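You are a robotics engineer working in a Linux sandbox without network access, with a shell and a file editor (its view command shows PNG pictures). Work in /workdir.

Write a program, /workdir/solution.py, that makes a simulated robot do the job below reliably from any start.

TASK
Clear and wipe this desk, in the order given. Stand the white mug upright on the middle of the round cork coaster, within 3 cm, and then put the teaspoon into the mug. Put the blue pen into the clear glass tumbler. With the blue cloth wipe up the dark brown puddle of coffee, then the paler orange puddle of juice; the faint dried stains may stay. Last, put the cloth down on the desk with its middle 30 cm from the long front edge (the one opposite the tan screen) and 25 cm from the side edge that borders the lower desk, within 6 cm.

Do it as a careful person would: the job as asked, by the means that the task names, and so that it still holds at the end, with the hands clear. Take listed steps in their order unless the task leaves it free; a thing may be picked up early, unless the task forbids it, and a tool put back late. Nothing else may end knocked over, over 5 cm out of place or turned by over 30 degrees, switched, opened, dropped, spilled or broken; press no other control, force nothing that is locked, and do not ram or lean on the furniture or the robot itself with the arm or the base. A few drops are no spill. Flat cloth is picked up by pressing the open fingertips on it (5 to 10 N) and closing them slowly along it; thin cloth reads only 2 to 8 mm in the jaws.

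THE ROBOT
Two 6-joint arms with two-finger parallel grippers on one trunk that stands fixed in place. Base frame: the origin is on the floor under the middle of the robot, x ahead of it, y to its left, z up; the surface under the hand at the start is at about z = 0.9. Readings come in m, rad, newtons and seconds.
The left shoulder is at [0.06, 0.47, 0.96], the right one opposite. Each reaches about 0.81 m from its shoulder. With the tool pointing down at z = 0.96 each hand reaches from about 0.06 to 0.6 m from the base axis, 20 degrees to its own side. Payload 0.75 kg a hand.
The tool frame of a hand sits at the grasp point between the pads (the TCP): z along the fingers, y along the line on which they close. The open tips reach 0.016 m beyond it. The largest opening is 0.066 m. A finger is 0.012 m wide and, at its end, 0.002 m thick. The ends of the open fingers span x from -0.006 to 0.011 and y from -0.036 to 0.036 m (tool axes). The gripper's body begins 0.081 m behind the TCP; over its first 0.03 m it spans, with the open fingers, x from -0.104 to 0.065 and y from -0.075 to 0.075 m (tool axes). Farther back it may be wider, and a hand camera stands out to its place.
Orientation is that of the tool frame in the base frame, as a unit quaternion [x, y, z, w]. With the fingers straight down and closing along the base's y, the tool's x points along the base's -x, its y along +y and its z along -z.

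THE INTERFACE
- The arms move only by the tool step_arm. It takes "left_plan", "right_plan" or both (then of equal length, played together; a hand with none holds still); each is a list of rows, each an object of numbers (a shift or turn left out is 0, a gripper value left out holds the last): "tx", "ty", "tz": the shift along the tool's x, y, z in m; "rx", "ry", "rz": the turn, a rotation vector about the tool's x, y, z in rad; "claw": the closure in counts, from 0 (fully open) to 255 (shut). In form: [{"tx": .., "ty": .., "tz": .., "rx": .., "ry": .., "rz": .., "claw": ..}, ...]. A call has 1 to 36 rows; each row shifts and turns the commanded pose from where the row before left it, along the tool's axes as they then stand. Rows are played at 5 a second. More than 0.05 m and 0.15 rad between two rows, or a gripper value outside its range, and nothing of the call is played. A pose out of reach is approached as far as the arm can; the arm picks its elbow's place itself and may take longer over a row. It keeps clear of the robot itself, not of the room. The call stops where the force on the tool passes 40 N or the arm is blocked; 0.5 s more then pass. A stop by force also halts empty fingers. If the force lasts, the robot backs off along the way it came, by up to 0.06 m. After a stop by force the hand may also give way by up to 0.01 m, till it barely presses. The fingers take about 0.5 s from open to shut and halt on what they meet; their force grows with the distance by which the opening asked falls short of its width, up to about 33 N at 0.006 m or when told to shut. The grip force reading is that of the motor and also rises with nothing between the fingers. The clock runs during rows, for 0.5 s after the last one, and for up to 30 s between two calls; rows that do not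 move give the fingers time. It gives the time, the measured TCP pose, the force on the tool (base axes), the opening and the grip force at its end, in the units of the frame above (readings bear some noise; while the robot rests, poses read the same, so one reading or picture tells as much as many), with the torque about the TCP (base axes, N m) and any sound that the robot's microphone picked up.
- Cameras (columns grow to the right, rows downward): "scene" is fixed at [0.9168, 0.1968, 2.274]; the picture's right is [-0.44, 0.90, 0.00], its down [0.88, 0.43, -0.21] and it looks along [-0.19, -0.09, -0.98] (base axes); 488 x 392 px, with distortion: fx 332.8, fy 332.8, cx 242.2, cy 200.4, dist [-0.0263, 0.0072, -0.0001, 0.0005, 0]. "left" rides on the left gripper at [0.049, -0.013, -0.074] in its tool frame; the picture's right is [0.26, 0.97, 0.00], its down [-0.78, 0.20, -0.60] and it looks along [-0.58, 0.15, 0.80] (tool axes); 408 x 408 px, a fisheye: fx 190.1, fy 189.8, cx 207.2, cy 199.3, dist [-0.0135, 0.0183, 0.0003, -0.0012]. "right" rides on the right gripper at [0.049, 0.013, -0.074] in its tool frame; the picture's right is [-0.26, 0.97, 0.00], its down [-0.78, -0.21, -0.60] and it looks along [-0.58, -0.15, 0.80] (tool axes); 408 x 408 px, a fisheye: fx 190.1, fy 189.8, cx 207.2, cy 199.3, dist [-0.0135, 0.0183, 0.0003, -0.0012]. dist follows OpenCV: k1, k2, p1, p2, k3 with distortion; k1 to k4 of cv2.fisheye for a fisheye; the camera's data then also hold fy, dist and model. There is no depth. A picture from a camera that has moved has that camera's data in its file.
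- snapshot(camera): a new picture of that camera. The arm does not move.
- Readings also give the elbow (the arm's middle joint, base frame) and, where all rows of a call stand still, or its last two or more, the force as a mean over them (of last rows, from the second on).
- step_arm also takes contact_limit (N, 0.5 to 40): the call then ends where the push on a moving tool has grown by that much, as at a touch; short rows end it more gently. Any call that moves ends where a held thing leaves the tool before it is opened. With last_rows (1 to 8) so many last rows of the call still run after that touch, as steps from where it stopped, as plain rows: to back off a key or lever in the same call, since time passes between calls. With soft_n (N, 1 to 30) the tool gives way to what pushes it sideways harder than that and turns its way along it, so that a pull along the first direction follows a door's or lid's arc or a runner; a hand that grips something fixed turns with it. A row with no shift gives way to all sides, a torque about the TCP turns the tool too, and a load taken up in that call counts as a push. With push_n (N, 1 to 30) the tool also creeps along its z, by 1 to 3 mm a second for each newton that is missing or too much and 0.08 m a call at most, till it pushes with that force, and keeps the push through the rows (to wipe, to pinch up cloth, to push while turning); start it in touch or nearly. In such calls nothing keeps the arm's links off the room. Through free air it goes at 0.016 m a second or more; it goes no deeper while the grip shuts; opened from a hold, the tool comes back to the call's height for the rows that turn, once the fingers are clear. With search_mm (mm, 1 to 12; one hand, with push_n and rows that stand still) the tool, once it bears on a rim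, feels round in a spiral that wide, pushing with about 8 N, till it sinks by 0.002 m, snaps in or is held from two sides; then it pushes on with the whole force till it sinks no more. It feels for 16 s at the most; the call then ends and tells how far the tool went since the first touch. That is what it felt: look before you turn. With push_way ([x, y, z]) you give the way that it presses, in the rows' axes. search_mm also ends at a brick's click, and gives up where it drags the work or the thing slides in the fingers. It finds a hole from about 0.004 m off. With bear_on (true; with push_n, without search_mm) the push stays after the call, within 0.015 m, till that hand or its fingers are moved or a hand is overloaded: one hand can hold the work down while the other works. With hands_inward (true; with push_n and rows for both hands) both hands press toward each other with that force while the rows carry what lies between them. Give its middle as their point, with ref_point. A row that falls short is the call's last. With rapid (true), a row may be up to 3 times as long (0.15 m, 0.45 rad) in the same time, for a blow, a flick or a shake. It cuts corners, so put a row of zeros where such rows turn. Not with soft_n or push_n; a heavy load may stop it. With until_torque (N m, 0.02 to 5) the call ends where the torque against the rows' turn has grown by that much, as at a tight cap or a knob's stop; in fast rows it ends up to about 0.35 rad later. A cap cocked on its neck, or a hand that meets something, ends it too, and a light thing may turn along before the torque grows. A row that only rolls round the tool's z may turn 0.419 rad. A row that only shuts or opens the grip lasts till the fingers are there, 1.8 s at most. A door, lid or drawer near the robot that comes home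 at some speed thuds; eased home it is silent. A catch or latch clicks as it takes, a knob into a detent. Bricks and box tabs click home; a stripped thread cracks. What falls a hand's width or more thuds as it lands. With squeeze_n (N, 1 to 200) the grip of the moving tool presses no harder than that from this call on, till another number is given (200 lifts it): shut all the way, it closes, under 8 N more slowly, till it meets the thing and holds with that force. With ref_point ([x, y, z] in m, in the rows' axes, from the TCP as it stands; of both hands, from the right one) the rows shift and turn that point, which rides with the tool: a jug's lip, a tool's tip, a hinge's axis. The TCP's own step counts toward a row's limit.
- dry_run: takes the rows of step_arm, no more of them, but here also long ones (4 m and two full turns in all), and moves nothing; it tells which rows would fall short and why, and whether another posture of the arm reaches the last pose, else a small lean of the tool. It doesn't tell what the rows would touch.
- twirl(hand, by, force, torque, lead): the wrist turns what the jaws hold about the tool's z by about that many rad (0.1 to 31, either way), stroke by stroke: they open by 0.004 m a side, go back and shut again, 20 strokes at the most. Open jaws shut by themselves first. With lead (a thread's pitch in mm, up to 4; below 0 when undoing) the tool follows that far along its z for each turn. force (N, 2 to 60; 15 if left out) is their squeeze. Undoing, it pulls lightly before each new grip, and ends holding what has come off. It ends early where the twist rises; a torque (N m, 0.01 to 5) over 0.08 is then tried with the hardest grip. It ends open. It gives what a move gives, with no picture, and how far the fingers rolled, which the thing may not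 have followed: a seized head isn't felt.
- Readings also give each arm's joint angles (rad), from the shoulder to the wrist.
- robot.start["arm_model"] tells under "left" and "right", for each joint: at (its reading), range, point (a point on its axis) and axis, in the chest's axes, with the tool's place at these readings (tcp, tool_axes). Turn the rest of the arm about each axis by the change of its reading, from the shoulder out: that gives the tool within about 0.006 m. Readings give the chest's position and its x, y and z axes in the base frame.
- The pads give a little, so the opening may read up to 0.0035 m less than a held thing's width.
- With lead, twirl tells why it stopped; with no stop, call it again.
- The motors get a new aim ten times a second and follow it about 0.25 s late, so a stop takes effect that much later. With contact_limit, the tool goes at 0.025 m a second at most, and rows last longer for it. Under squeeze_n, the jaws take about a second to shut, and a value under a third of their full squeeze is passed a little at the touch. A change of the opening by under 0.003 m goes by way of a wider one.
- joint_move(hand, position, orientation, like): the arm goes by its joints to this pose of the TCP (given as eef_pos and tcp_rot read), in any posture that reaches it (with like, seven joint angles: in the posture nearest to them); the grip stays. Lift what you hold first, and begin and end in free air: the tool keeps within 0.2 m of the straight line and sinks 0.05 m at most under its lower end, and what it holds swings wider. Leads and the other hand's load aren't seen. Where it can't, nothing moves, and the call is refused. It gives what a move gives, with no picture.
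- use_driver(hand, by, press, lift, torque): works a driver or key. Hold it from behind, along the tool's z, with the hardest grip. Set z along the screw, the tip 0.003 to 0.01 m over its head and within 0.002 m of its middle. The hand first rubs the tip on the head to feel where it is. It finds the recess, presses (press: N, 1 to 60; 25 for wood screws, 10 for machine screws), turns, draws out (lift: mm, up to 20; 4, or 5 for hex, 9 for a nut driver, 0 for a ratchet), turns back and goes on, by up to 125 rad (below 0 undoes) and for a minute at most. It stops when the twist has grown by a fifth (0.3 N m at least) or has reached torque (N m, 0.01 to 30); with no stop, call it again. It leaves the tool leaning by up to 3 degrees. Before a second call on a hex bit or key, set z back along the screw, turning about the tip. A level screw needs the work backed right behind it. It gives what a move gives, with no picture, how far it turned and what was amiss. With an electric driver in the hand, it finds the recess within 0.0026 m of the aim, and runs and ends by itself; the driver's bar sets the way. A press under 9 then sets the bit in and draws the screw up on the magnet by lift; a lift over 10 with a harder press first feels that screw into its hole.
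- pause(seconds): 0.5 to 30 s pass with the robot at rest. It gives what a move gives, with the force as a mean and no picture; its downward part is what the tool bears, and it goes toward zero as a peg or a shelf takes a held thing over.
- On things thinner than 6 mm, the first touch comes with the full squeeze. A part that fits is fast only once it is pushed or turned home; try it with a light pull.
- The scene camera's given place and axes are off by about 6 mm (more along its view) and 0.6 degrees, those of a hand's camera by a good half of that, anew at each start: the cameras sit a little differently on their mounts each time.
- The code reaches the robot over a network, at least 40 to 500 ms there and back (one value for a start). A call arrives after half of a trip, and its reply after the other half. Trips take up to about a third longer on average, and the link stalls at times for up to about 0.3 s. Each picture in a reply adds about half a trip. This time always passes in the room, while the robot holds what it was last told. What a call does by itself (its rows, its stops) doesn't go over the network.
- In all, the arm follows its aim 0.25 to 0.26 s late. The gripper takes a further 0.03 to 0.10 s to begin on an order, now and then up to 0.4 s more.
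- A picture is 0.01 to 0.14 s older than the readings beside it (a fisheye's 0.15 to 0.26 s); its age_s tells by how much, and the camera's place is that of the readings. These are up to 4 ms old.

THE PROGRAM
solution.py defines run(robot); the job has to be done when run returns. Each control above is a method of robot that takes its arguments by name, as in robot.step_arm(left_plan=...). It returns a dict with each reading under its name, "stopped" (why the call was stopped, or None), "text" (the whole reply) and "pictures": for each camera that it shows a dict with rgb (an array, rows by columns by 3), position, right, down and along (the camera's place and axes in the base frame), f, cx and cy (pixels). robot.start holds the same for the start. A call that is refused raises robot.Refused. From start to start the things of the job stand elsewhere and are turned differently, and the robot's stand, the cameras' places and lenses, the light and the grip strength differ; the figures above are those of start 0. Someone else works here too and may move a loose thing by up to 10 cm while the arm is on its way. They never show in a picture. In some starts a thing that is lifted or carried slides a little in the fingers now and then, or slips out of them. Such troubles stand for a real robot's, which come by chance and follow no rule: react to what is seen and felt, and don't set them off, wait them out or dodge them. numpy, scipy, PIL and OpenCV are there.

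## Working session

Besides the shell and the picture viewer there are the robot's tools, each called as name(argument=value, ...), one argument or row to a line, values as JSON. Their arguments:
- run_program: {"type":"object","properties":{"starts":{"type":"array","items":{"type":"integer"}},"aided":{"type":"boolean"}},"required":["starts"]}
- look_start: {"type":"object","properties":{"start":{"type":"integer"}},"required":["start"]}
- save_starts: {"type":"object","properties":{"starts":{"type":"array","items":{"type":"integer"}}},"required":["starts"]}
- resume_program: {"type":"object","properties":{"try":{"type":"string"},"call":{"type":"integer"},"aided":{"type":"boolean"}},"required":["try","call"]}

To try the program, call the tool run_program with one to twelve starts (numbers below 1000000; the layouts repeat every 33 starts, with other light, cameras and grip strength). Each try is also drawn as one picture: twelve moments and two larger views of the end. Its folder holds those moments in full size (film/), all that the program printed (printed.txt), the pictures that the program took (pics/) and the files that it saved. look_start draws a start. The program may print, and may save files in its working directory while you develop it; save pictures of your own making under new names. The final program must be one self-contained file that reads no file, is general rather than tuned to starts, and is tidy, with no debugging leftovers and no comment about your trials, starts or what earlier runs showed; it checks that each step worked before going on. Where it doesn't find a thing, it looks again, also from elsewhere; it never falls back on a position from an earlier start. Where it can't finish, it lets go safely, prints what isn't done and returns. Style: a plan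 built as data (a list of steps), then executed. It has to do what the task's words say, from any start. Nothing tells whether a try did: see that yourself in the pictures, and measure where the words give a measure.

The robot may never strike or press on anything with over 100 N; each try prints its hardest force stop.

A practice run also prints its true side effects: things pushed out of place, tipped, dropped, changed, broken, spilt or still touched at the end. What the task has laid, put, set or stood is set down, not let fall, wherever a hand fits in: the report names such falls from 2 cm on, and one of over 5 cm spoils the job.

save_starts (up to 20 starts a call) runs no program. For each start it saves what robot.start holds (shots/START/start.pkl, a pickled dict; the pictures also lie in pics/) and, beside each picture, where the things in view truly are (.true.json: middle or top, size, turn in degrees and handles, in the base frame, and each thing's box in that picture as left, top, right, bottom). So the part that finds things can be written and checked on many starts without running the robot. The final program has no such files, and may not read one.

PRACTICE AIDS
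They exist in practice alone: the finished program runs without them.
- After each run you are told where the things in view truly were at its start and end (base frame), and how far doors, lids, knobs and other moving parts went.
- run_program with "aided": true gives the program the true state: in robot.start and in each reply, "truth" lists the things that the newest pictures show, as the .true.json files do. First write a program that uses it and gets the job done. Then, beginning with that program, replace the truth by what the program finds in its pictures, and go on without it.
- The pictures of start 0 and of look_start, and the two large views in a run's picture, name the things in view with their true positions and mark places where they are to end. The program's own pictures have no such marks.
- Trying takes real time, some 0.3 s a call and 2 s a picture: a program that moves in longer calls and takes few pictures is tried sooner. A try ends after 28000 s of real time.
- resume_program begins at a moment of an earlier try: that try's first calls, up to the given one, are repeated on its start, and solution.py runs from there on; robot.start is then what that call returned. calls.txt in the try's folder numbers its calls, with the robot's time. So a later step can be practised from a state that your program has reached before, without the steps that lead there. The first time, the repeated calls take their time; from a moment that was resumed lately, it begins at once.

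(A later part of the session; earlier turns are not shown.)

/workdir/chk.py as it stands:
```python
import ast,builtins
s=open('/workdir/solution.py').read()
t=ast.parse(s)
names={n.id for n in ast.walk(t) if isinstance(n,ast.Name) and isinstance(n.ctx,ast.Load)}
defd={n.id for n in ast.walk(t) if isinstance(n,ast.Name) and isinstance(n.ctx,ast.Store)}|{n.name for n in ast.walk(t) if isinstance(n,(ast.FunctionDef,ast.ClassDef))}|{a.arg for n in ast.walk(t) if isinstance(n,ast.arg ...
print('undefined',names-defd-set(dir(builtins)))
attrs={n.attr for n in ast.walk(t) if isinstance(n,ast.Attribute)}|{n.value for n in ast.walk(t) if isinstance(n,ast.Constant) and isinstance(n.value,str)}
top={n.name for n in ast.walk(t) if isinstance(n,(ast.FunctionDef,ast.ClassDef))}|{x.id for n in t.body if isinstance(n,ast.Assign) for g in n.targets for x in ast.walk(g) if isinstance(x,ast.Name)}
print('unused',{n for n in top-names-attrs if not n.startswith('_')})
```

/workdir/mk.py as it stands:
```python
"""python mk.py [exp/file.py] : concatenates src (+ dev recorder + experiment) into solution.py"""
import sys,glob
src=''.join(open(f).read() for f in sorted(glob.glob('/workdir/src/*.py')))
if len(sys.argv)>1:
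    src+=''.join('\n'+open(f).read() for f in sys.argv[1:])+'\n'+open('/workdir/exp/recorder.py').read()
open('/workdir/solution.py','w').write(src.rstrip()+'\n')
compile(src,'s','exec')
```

```bash
cd /workdir && python mk.py && python chk.py; wc solution.py; sed -n 1,620p solution.py
```

```text
undefined set()
unused {'run'}
  2386  13720 116414 solution.py
"""Clear and wipe the desk: mug onto the coaster, spoon into the mug, pen into the tumbler,
wipe up the coffee and then the juice, and lay the cloth down at its place."""
from collections import Counter
from contextlib import suppress
from dataclasses import dataclass, field, replace
from functools import cache, partial
from itertools import product

import cv2
import numpy as np
from scipy.spatial.transform import Rotation

# ---------------------------------------------------------------------------------------------
# Sizes (m) and weights (N)
# ---------------------------------------------------------------------------------------------
DESK_Z = 0.9
MUG_RADIUS, MUG_HEIGHT, MUG_WALL = 0.039, 0.095, 0.004
GLASS_RADIUS, GLASS_HEIGHT = 0.039, 0.092
COASTER_RADIUS, COASTER_HEIGHT = 0.05, 0.006
STICK_LENGTH = 0.141
CLOTH_FROM_FRONT, CLOTH_FROM_SIDE = 0.30, 0.25
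WEIGHTS = {"mug": 3.3, "tumbler": 2.0}
PUDDLES = ("coffee", "juice")

TIP = 0.016
FULL_GAP = 0.066
UP = np.array([0.0, 0.0, 1.0])


# ---------------------------------------------------------------------------------------------
# Geometry
# ---------------------------------------------------------------------------------------------
def rotation(vector):
    return Rotation.from_rotvec(vector).as_matrix()


def turn_of(matrix):
    return Rotation.from_matrix(matrix).as_rotvec()


def about_x(angle):
    c, s = np.cos(angle), np.sin(angle)
    return np.array([[1, 0, 0], [0, c, -s], [0, s, c]])


def about_y(angle):
    c, s = np.cos(angle), np.sin(angle)
    return np.array([[c, 0, s], [0, 1, 0], [-s, 0, c]])


def about_z(angle):
    c, s = np.cos(angle), np.sin(angle)
    return np.array([[c, -s, 0], [s, c, 0], [0, 0, 1]])


def norm(vector):
    return float(np.linalg.norm(vector))


def unit(vector):
    return np.asarray(vector, float) / max(norm(vector), 1e-9)


def heading(angle):
    return np.array([np.cos(angle), np.sin(angle)])


def bearing(vector):
    return float(np.arctan2(vector[1], vector[0]))


def leftward(vector):
    return np.array([-vector[1], vector[0]])


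def wrap(angle):
    return (angle + np.pi) % (2 * np.pi) - np.pi


def at_height(xy, z):
    """Points of the plane (last axis: x, y) as points in space."""
    xy = np.asarray(xy, float)[..., :2]
    return np.concatenate([xy, np.full(xy.shape[:-1] + (1,), float(z))], -1)


def circle(count):
    return heading(np.arange(count) * 2 * np.pi / count).T


def to_segment(points, a, b):
    """Distance of points from the segment from a to b."""
    along = np.clip((points - a) @ (b - a) / max(norm(b - a) ** 2, 1e-12), 0, 1)
    return np.linalg.norm(points - a - np.asarray(along)[..., None] * (b - a), axis=-1)


@dataclass
class Pose:
    p: np.ndarray
    R: np.ndarray

    def __matmul__(self, other):
        return Pose(self.p + self.R @ other.p, self.R @ other.R)

    def inverse(self):
        return Pose(-self.R.T @ self.p, self.R.T)

    def apply(self, points):
        return np.asarray(points, float) @ self.R.T + self.p

    def moved(self, shift, turn=(0, 0, 0)):
        """Shifted, and turned about its own origin, both along the base's axes."""
        return Pose(self.p + shift, rotation(turn) @ self.R)


# ---------------------------------------------------------------------------------------------
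# The arms' kinematics (six joints, spherical wrist)
# ---------------------------------------------------------------------------------------------
UPPER_ARM, UPPER_ARM_KINK, FOREARM, HAND = 0.30585, 0.19595, 0.3, 0.2
SHOULDER = {"left": np.array([0.06, 0.47, 0.96]), "right": np.array([0.06, -0.47, 0.96])}
MIRROR = {"left": -1, "right": 1}
JOINT_MIN = np.array([-3.0, -1.75, 0.31, -3.0, 0.08, -3.0])
JOINT_MAX = np.array([3.0, 1.2, 2.9, 3.0, 2.17, 3.0])


def chain(side, q):
    """Elbow, wrist and tool pose at these joint angles."""
    base = about_z(MIRROR[side] * q[0])
    elbow = SHOULDER[side] + (base @ about_y(q[1] + UPPER_ARM_KINK))[:, 2] * UPPER_ARM
    fore = base @ about_y(q[1] + q[2])
    wrist = elbow + fore[:, 2] * FOREARM
    R = fore @ about_z(MIRROR[side] * q[3]) @ about_y(q[4]) @ about_z(MIRROR[side] * q[5])
    return elbow, wrist, Pose(wrist + R[:, 2] * HAND, R)


def forward(side, q):
    return chain(side, q)[2]


def joints_for(side, pose):
    """Joint angles for a tool pose, elbow up and wrist bent downward; None when too far."""
    wrist = pose.p - pose.R[:, 2] * HAND - SHOULDER[side]
    cosine = (wrist @ wrist - UPPER_ARM ** 2 - FOREARM ** 2) / (2 * UPPER_ARM * FOREARM)
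    if abs(cosine) >= 1:
        return None
    bend, swing = np.arccos(cosine), bearing(wrist)
    lean = np.arctan2(np.hypot(wrist[0], wrist[1]), wrist[2])
    lean -= np.arctan2(FOREARM * np.sin(bend), UPPER_ARM + FOREARM * cosine)
    M = (about_z(swing) @ about_y(lean + bend)).T @ pose.R
    sign = MIRROR[side]
    return np.array([sign * swing, lean - UPPER_ARM_KINK, bend + UPPER_ARM_KINK,
                     sign * np.arctan2(M[1, 2], M[0, 2]), np.arccos(np.clip(M[2, 2], -1, 1)),
                     sign * np.arctan2(M[2, 1], -M[2, 0])])


def tool_axes(azimuth, tilt=0.0, roll=0.0):
    """Fingers down, then leant toward the azimuth; without roll the camera is underneath."""
    return about_z(azimuth) @ about_y(np.pi - tilt) @ about_z(roll)


# ---------------------------------------------------------------------------------------------
# Pictures
# ---------------------------------------------------------------------------------------------
def blur(image, sigma):
    return cv2.GaussianBlur(image.astype(np.float32), (0, 0), sigma)


def blur_within(image, weight, sigma, floor=1e-3):
    """Blur that takes in only the weighted pixels."""
    weight = weight.astype(np.float32)
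    if image.ndim == 3:
        return blur(image * weight[..., None], sigma) / (blur(weight, sigma)[..., None] + floor)
    return blur(image * weight, sigma) / (blur(weight, sigma) + floor)


def disc(radius):
    size = 2 * max(int(round(radius)), 1) + 1
    return cv2.getStructuringElement(cv2.MORPH_ELLIPSE, (size, size))


def morph(mask, operation, radius):
    return cv2.morphologyEx(mask.astype(np.uint8), operation, disc(radius)) > 0


def sample(image, uv):
    """Bilinear samples of an image at pixels (last axis: column, row); 0 outside."""
    flat = np.asarray(uv, np.float32).reshape(-1, 2)
    padded = np.resize(flat, (-(-len(flat) // 512), 512, 2))
    values = cv2.remap(image.astype(np.float32, copy=False), padded, None, cv2.INTER_LINEAR)
    return values.reshape((-1,) + image.shape[2:])[:len(flat)].reshape(
        np.shape(uv)[:-1] + image.shape[2:])


class Grid:
    """A square-celled map of a level plane: columns run along x, rows along y."""

    def __init__(self, low, high, cell):
        self.low, self.cell = np.asarray(low, float), cell
        xs, ys = (np.arange(a, b, cell) for a, b in zip(low, high))
        self.xy = np.stack(np.meshgrid(xs, ys), -1)

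    @classmethod
    def around(cls, centre, reach, cell):
        return cls(np.asarray(centre)[:2] - reach, np.asarray(centre)[:2] + reach, cell)

    def index(self, xy):
        return (np.asarray(xy) - self.low) / self.cell

    def distance(self, xy):
        return np.linalg.norm(self.xy - xy, axis=-1)

    def fill(self, outline):
        hull = cv2.convexHull(self.index(outline).round().astype(np.int32))
        return cv2.fillConvexPoly(np.zeros(self.xy.shape[:2], np.uint8), hull, 1) > 0

    def peak(self, score):
        at = np.unravel_index(np.argmax(score), score.shape)
        return self.xy[at].copy(), float(score[at])


class View:
    """One picture with its lens and pose. `tone` holds lightness, warmth and greenness as
    logarithms relative to the bare desk; `seen` is false where the robot hides the room."""

    def __init__(self, picture):
        self.rgb = np.asarray(picture["rgb"])
        u, _, vt = np.linalg.svd(np.array([picture[k] for k in ("right", "down", "along")]).T)
        self.pose = Pose(np.array(picture["position"], float), u @ vt)
        self.focal = np.array([picture["f"], picture.get("fy", picture["f"])])
        self.centre = np.array([picture["cx"], picture["cy"]])
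        self.dist = np.array(list(picture.get("dist", [])) + [0.0] * 5)
        self.fisheye = picture.get("model") == "fisheye"
        rows, columns = self.rgb.shape[:2]
        self.pixels = np.stack(np.meshgrid(np.arange(columns), np.arange(rows)), -1).astype(float)
        self.seen = np.ones((rows, columns), bool)
        if self.fisheye:
            lit = morph(self.rgb.max(-1) > 12, cv2.MORPH_OPEN, 2)
            radius = np.linalg.norm(self.pixels - self.centre, axis=-1)
            self.seen = radius < radius[lit].max() - 6
        r, g, b = np.moveaxis(np.log(self.rgb.astype(np.float32) + 10), -1, 0)
        self.colour = np.dstack([0.3 * r + 0.55 * g + 0.15 * b, r - b, g - (r + b) / 2])
        self.tone = self.rays = None

    def lens(self, points):
        x, y, z = np.moveaxis(points, -1, 0)
        k = self.dist
        if self.fisheye:
            r = np.hypot(x, y) + 1e-12
            angle = np.arctan2(r, z)
            a2 = np.minimum(angle ** 2, 2.0)
            gain = angle * (1 + a2 * (k[0] + a2 * (k[1] + a2 * (k[2] + a2 * k[3])))) / r
            return np.stack([x * gain, y * gain], -1) * self.focal + self.centre
        z = np.maximum(z, 1e-3)
        x, y = x / z, y / z
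        r2 = np.minimum(x * x + y * y, 2.0)
        gain = 1 + r2 * (k[0] + r2 * (k[1] + r2 * k[4]))
        return np.stack([x * gain + 2 * k[2] * x * y + k[3] * (r2 + 2 * x * x),
                         y * gain + 2 * k[3] * x * y + k[2] * (r2 + 2 * y * y)],
                        -1) * self.focal + self.centre

    def project(self, points):
        return self.lens((np.asarray(points, float) - self.pose.p) @ self.pose.R)

    def own_rays(self, uv):
        """Unit rays through pixels, in the camera's own axes."""
        wanted = (np.asarray(uv, float) - self.centre) / self.focal
        flat = wanted.copy()
        for _ in range(5):
            r = np.linalg.norm(flat, axis=-1, keepdims=True) + 1e-12
            angle = r if self.fisheye else np.arctan(r)
            rays = np.concatenate([flat / r * np.sin(angle), np.cos(angle)], -1)
            flat = flat + wanted - (self.lens(rays) - self.centre) / self.focal
        return rays

    def on_plane(self, uv=None, z=DESK_Z):
        """Where pixels (all of them, if none are given) look at a level plane."""
        if uv is None and self.rays is None:
            self.rays = self.own_rays(self.pixels)
        rays = (self.rays if uv is None else self.own_rays(uv)) @ self.pose.R.T
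        reach = (z - self.pose.p[2]) / np.minimum(rays[..., 2:], -1e-3)
        return self.pose.p[:2] + rays[..., :2] * reach

    def at(self, points, image=None):
        """An image's values (the tone, if none is given) at points, and which of them show."""
        uv = self.project(points)
        return sample(self.tone if image is None else image, uv), sample(self.seen, uv) > 0.99

    def top(self, grid, z=DESK_Z, image=None):
        return self.at(at_height(grid.xy, z), image)

    def grain(self, point):
        """About how many metres a pixel spans there."""
        return norm(point - self.pose.p) / self.focal[0]

    def outline_of(self, points):
        """The pixels within the convex outline of these points."""
        hull = cv2.convexHull(self.project(points).round().astype(np.int32))
        return cv2.fillConvexPoly(np.zeros(self.seen.shape, np.uint8), hull, 1) > 0

    def hide(self, points, margin):
        self.seen &= ~morph(self.outline_of(points), cv2.MORPH_DILATE, margin)

    def balance(self, desk=None):
        """Work out the tone, taking the bare desk's smoothly varying colour as zero."""
        small = cv2.blur(self.colour, (3, 3))[::4, ::4]
        xy = self.on_plane(self.pixels[::4, ::4])
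        usable = self.seen[::4, ::4] & (np.linalg.norm(xy - (0.45, 0), axis=-1) < 1.1)
        if desk is not None and (usable & (desk.inset(xy) > 0.02)).sum() > 100:
            usable &= desk.inset(xy) > 0.02
        light = usable & (small[..., 0] > np.percentile(small[usable, 0], 85) - 0.3)
        bare = np.zeros_like(small) + np.median(small[light], axis=0)
        for sigma, slack in ((30, 0.3), (12, 0.2), (6, 0.12), (4, 0.09)):
            off = small - bare
            plain = usable & (np.abs(off[..., 0]) < slack) & \
                (np.hypot(off[..., 1], off[..., 2]) < 0.03 + 0.15 * slack)
            bare += blur_within(off, plain, sigma, 0.03)
        self.tone = self.colour - sample(np.pad(bare, ((0, 1), (0, 1), (0, 0)), "edge"),
                                         self.pixels / 4)
        return self


# The hand's shape in tool axes. A finger's y counts outward from its inner face.
FINGER_TIP = np.array([[x, y, z] for xs, depth, z in (((-0.0015, 0.009), 0.002, TIP),
                                                      ((-0.01, 0.0225), 0.023, -0.045))
                       for x in xs for y in (0, depth)])
FINGER_ROOT = np.array([[x, y, z] for x in (-0.012, 0.025) for y in (0, 0.03)
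                        for z in (-0.041, -0.075)])
HAND_BODY = [np.array(list(product(*sides))) for sides in (
    ((-0.03, 0.03), (-0.075, 0.075), (-0.075, -0.115)), ((-0.104, 0.065), (-0.028, 0.028), (-0.075, -0.13)))]
BALL = np.array([unit((x, y, z)) for x in (-1, 0, 1) for y in (-1, 0, 1) for z in (-1, 0, 1)
                 if (x, y, z) != (0, 0, 0)])


def finger_parts(gap):
    return [(part + (0, gap / 2, 0)) * (1, sign, 1)
            for part in (FINGER_TIP, FINGER_ROOT) for sign in (1, -1)]


def with_edges(corners):
    """Corners with points along the lines between them, for lenses that bend lines."""
    shares = np.linspace(0, 1, 5)[:, None, None, None]
    return (corners[:, None] + shares * (corners - corners[:, None])).reshape(-1, 3)


def hide_arm(view, side, q, gap):
    """Mask an arm that the picture shows from outside."""
    elbow, wrist, tool = chain(side, q)
    shoulder = SHOULDER[side]
    links = ((shoulder - 0.06 * UP, shoulder, 0.075), (shoulder, elbow, 0.065),
             (elbow, wrist, 0.055), (wrist, tool.apply((0, 0, -0.11)), 0.05))
    for a, b, radius in links:
        view.hide(np.vstack([a + radius * BALL, b + radius * BALL]), 3)
    for part in HAND_BODY:
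        view.hide(tool.apply(part), 2)
    for part in finger_parts(gap):
        view.hide(tool.apply(part), 2)


def hide_own_hand(view, tool, gap, margin):
    """Mask the fingers and the rail in the picture of that hand's camera."""
    for part in finger_parts(gap):
        view.hide(tool.apply(with_edges(part)), margin)
    rays = view.own_rays(view.pixels[::4, ::4]) @ view.pose.R.T @ tool.R
    ahead = (rays[..., 2] > -0.2 * rays[..., 0]).astype(np.float32)
    view.seen &= sample(ahead, np.minimum(view.pixels / 4, np.array(ahead.shape[::-1]) - 1)) > 0.5


# ---------------------------------------------------------------------------------------------
# Finding the desk
# ---------------------------------------------------------------------------------------------
@dataclass
class Desk:
    corner: np.ndarray
    along: np.ndarray
    corner_seen: bool = False

    @property
    def inward(self):
        return -leftward(self.along)

    @property
    def cloth_place(self):
        return self.place(CLOTH_FROM_SIDE, CLOTH_FROM_FRONT)

    def place(self, from_side, from_front):
        return self.corner + np.multiply.outer(from_side, self.along) + \
            np.multiply.outer(from_front, self.inward)

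    def measure(self, xy):
        """Distances from the side edge and from the front edge."""
        return (xy - self.corner) @ self.along, (xy - self.corner) @ self.inward

    def inset(self, xy):
        """Distance from the border of the part of the desk that is worked on."""
        side, front = self.measure(xy)
        return np.minimum(np.minimum(side, 1.02 - side), np.minimum(front, 0.58 - front))


def is_bare(tone):
    return (tone[..., 0] > -0.3) & (np.hypot(tone[..., 1], tone[..., 2]) < 0.07)


def edge_offsets(view, points, normal, reach):
    """How far along the normal the desk's top begins at these points, and how clearly."""
    steps = np.arange(-reach, reach + 1e-6, 0.001)
    tone, seen = view.at(at_height(points[:, None] + steps[:, None] * normal, DESK_Z))
    rise = np.gradient(cv2.GaussianBlur(np.exp(tone[..., 0]), (9, 1), 2), axis=1)
    return steps[rise.argmax(1)], rise.max(1) * seen.all(1)


def find_desk(view):
    """The front edge is the long border beside the cloth; the side edge closes it on the right.
    Where an arm hides that corner, the desk is cut off past the cloth: enough to plan the arm's way out of sight."""
    grid = Grid((-0.5, -1.4), (1.5, 1.6), 0.008)
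    tone, seen = view.top(grid)
    bare = is_bare(tone) & seen
    blue = blur(seen & (tone[..., 1] < -0.7), 4) * (blur(bare, 12) > 0.15)
    anchor, strength = grid.peak(blue)
    if strength < 0.2:
        return None
    on, off = grid.xy[bare] - anchor, grid.xy[seen & ~bare] - anchor
    angles, scores, depths = np.radians(np.arange(0, 360, 2.0)), [], []
    for angle in angles:
        inside, outside = (np.histogram(-p @ heading(angle), 50, (0, 0.5),
                                        weights=np.exp(-(p ** 2).sum(1) / 0.4))[0] for p in (on, off))
        step = (inside - outside)[:-3] - (inside - outside)[3:]
        scores.append(step.max())
        depths.append(0.01 * (step.argmax() + 2))
    best = int(np.argmax(np.array(scores) + np.roll(scores, -len(angles) // 4)))
    if scores[best] < 50:
        return None
    desk = Desk(anchor - heading(angles[best]) * depths[best], leftward(heading(angles[best])))
    spots = np.arange(-0.3, 1.0, 0.01)
    for reach in (0.03, 0.012):
        offset, weight = edge_offsets(view, desk.place(spots, 0.0), desk.inward, reach)
        weight, line = np.minimum(weight, 0.03) * (weight > 0.015), np.zeros(2)
        for slack in (0.03, 0.008, 0.004, 0.002):
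            fit = weight / (1 + ((offset - np.polyval(line, spots)) / slack) ** 2)
            line = np.polyfit(spots, offset, 1, w=fit + 1e-9)
        desk = Desk(desk.place(0.0, line[1]), unit(desk.along + line[0] * desk.inward))
    spots, depths = np.arange(-0.55, 0.2, 0.004), np.arange(0.01, 0.13, 0.004)
    tone, seen = view.at(at_height(desk.place(spots[:, None], depths[None, :]), DESK_Z))
    on, off = (is_bare(tone) & seen).mean(1), (~is_bare(tone) & seen).mean(1)
    ends = np.cumsum(off - on)
    end = int(np.argmax(ends))
    if min(off[max(end - 3, 0):end + 1].max(), on[end:end + 5].max()) < 0.45:
        return Desk(desk.place(-0.14, 0.0), desk.along)
    desk = Desk(desk.place(spots[end], 0.0), desk.along, True)
    offset, weight = edge_offsets(view, desk.place(0.0, depths), desk.along, 0.012)
    if (weight > 0.015).sum() > 5:
        desk.corner = desk.place(np.median(offset[weight > 0.015]), 0.0)
    return desk


# ---------------------------------------------------------------------------------------------
# Finding the things
# ---------------------------------------------------------------------------------------------
@dataclass
class Thing:
    """`angle` points to a mug's handle, a spoon's bowl or a pen's tip, or along a cloth."""
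    xy: np.ndarray
    angle: float = 0.0
    score: float = 0.0
    outline: np.ndarray = field(default_factory=lambda: np.zeros((0, 2)))
    area: float = 0.0
    base: float = DESK_Z
    filled: bool = False

    def ends(self):
        half = heading(self.angle) * STICK_LENGTH / 2
        return self.xy - half, self.xy + half


def ramp(value, zero, one):
    return np.clip((value - zero) / (one - zero), 0, 1)


def climb(score, start, steps, rounds=4):
    """Pattern search for the nearest maximum of a score."""
    here, steps = np.array(start, float), np.diag(steps).astype(float)
    best = score(here)
    for _ in range(rounds):
        for _ in range(12):
            tries = np.vstack([here + steps, here - steps])
            values = [score(t) for t in tries]
            if max(values) <= best:
                break
            here, best = tries[int(np.argmax(values))], max(values)
        steps /= 2
    return here, best


def spread(image, kernel):
    """Weighted mean of an image under a kernel, at every cell."""
    return cv2.filter2D(image.astype(np.float32), -1, (kernel / kernel.sum()).astype(np.float32),
                        borderType=cv2.BORDER_CONSTANT)


def ring(grid, inner, outer):
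    reach = int(outer / grid.cell) + 1
    radius = np.hypot(*np.mgrid[-reach:reach + 1, -reach:reach + 1]) * grid.cell
    return ramp(radius, inner - grid.cell, inner) * ramp(radius, outer + grid.cell, outer)


def cup_points(thing, radius=MUG_RADIUS, handle=False):
    rim = thing.xy + radius * circle(16)
    if handle:
        rim = thing.xy + np.array([[r, s] for r in (0.035, 0.078) for s in (-0.008, 0.008)]) @ \
            np.array([heading(thing.angle), leftward(heading(thing.angle))])
    return np.vstack([at_height(rim, thing.base + 0.015 * handle), at_height(rim, thing.base + MUG_HEIGHT)])


def cup_room(cup):
    """Points around a cup and whatever may lean in it."""
    return np.vstack([cup_points(cup), at_height(cup.xy + 0.055 * circle(12), cup.base + STICK_LENGTH)])


def on_coaster(view, mug):
    """Where a mug that the view shows stands, given that the coaster raises it."""
    rim, base = view.project(at_height(mug.xy, mug.base + MUG_HEIGHT)), DESK_Z + COASTER_HEIGHT
    return replace(mug, xy=view.on_plane(rim, base + MUG_HEIGHT), base=base)


class Survey:
    """Looks for things in one picture, over the desk or only near where a thing was. What has been
    found is blotted out, so that it is not taken for something else."""

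    def __init__(self, view, desk, near=None):
        self.view, self.desk, self.base = view, desk, near.base if near else DESK_Z
        if near is None:
            corners = desk.place(np.array([-0.06, -0.06, 1.05, 1.05]),
                                 np.array([-0.06, 0.6, -0.06, 0.6]))
            self.grid = Grid(corners.min(0), corners.max(0), 0.0025)
        else:
            self.grid = Grid.around(near.xy, 0.19, 0.002)
        self.inset = desk.inset(self.grid.xy)
        self.tone, self.seen = view.top(self.grid)
        self.taken, self.wet = np.zeros((2, *view.seen.shape), np.uint8)
        self.cover, self.vacant = None, self.inset > 0
        self.on_desk = morph(desk.inset(view.on_plane()) > 0.002, cv2.MORPH_ERODE, 2)

    def cells(self, metres):
        return metres / self.grid.cell

    def blot(self, points, margin=0.006):
        self.taken |= morph(self.view.outline_of(points), cv2.MORPH_DILATE,
                            min(margin / self.view.grain(points.mean(0)), 12))

    def blot_thing(self, name, thing):
        if name in ("mug", "tumbler"):
            self.blot(cup_points(thing), 0.002)
            self.vacant &= self.grid.distance(thing.xy) > 0.07
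            if thing.filled:
                self.blot(cup_room(thing))
            if name == "mug":
                self.blot(cup_points(thing, handle=True), 0.005)
                self.cover = thing if thing.base > DESK_Z else on_coaster(self.view, thing)
        elif name in ("pen", "spoon"):
            self.blot(at_height(thing.ends(), DESK_Z + 0.005), 0.011)
            if name == "spoon":
                bowl = thing.xy + 0.048 * heading(thing.angle)
                self.blot(at_height(bowl + 0.018 * circle(8), DESK_Z + 0.005))
        elif name == "cloth":
            self.blot(np.vstack([at_height(thing.outline, DESK_Z + z) for z in (0.0, 0.03)]), 0.012)
            self.vacant &= ~morph(self.grid.fill(thing.outline), cv2.MORPH_DILATE, self.cells(0.02))
        else:
            self.blot(at_height(thing.outline, DESK_Z + 0.003))
            if name in PUDDLES:
                self.wet |= self.view.outline_of(at_height(thing.xy + 1.3 * (thing.outline - thing.xy), DESK_Z))

    def free(self, z=DESK_Z):
        """Cells of that level which show and are not blotted out."""
        taken, seen = self.view.top(self.grid, z, self.taken)
        return seen & (taken < 0.5)

    def usable(self, region=None):
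        """Pixels that show a part of the desk, or of another region, that is not blotted out."""
        return ((self.on_desk if region is None else region) & self.view.seen & (self.taken == 0)).astype(np.float32)

    def patches(self, mask):
        """The connected patches of a mask, with their bays filled, as things; the largest first."""
        found = []
        for contour in cv2.findContours(mask.astype(np.uint8), cv2.RETR_EXTERNAL,
                                        cv2.CHAIN_APPROX_NONE)[0]:
            filled = cv2.fillConvexPoly(np.zeros(mask.shape, np.uint8), cv2.convexHull(contour), 1)
            contour = cv2.findContours(filled, cv2.RETR_EXTERNAL, cv2.CHAIN_APPROX_NONE)[0][0]
            m = cv2.moments(contour)
            if m["m00"] > 0:
                centre = self.grid.low + np.array([m["m10"], m["m01"]]) / m["m00"] * self.grid.cell
                angle = 0.5 * np.arctan2(2 * m["mu11"], m["mu20"] - m["mu02"])
                found.append(Thing(centre, angle, 1.0, self.grid.low + contour[:, 0] * self.grid.cell,
                                   m["m00"] * self.grid.cell ** 2))
        return sorted(found, key=lambda thing: -thing.area)

    def detail(self):
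        """The picture's fine marks: its tone less the tone of the surroundings."""
        spot = at_height(self.grid.xy.mean((0, 1)), DESK_Z)
        size = 2 * int(np.clip(0.022 / self.view.grain(spot), 3, 30)) + 1
        coded = np.clip(self.view.tone * (100, 200, 200) + 128, 0, 255).astype(np.uint8)
        wide = np.clip((cv2.medianBlur(coded, size) - 128.0) / (100, 200, 200),
                       (-0.35, -0.04, -0.04), (0.2, 0.04, 0.04))
        return (self.view.tone - wide).astype(np.float32)

    def cloth(self):
        blue = self.seen & (self.tone[..., 1] < -0.5) & (self.inset > -0.05)
        blue = morph(blue, cv2.MORPH_CLOSE, self.cells(0.004))
        blue &= morph(blue | ~self.seen, cv2.MORPH_OPEN, self.cells(0.011))
        found = self.patches(blue)
        return found[0] if found and found[0].area > 0.0015 else None

    def coaster(self):
        return self.bare_coaster() or (self.cover and self.covered_coaster(self.cover))

    def covered_coaster(self, mug):
        """The disc that best explains the cork which shows around a mug's foot."""
        grid, level = Grid.around(mug.xy, 0.115, 0.0015), DESK_Z + COASTER_HEIGHT - 0.001
        china = self.view.outline_of(cup_points(mug)) | self.view.outline_of(cup_points(mug, handle=True))
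        beside = self.view.seen & self.on_desk & (china == 0) & (self.wet == 0)
        cork = ramp(self.view.tone[..., 1], 0.04, 0.2) * ramp(self.view.tone[..., 0], -1.2, -0.9)
        votes, _ = self.view.top(grid, level, (cork - 0.3) * beside)
        area = spread(votes, ring(grid, 0, COASTER_RADIUS - 0.001)) * np.pi * COASTER_RADIUS ** 2
```

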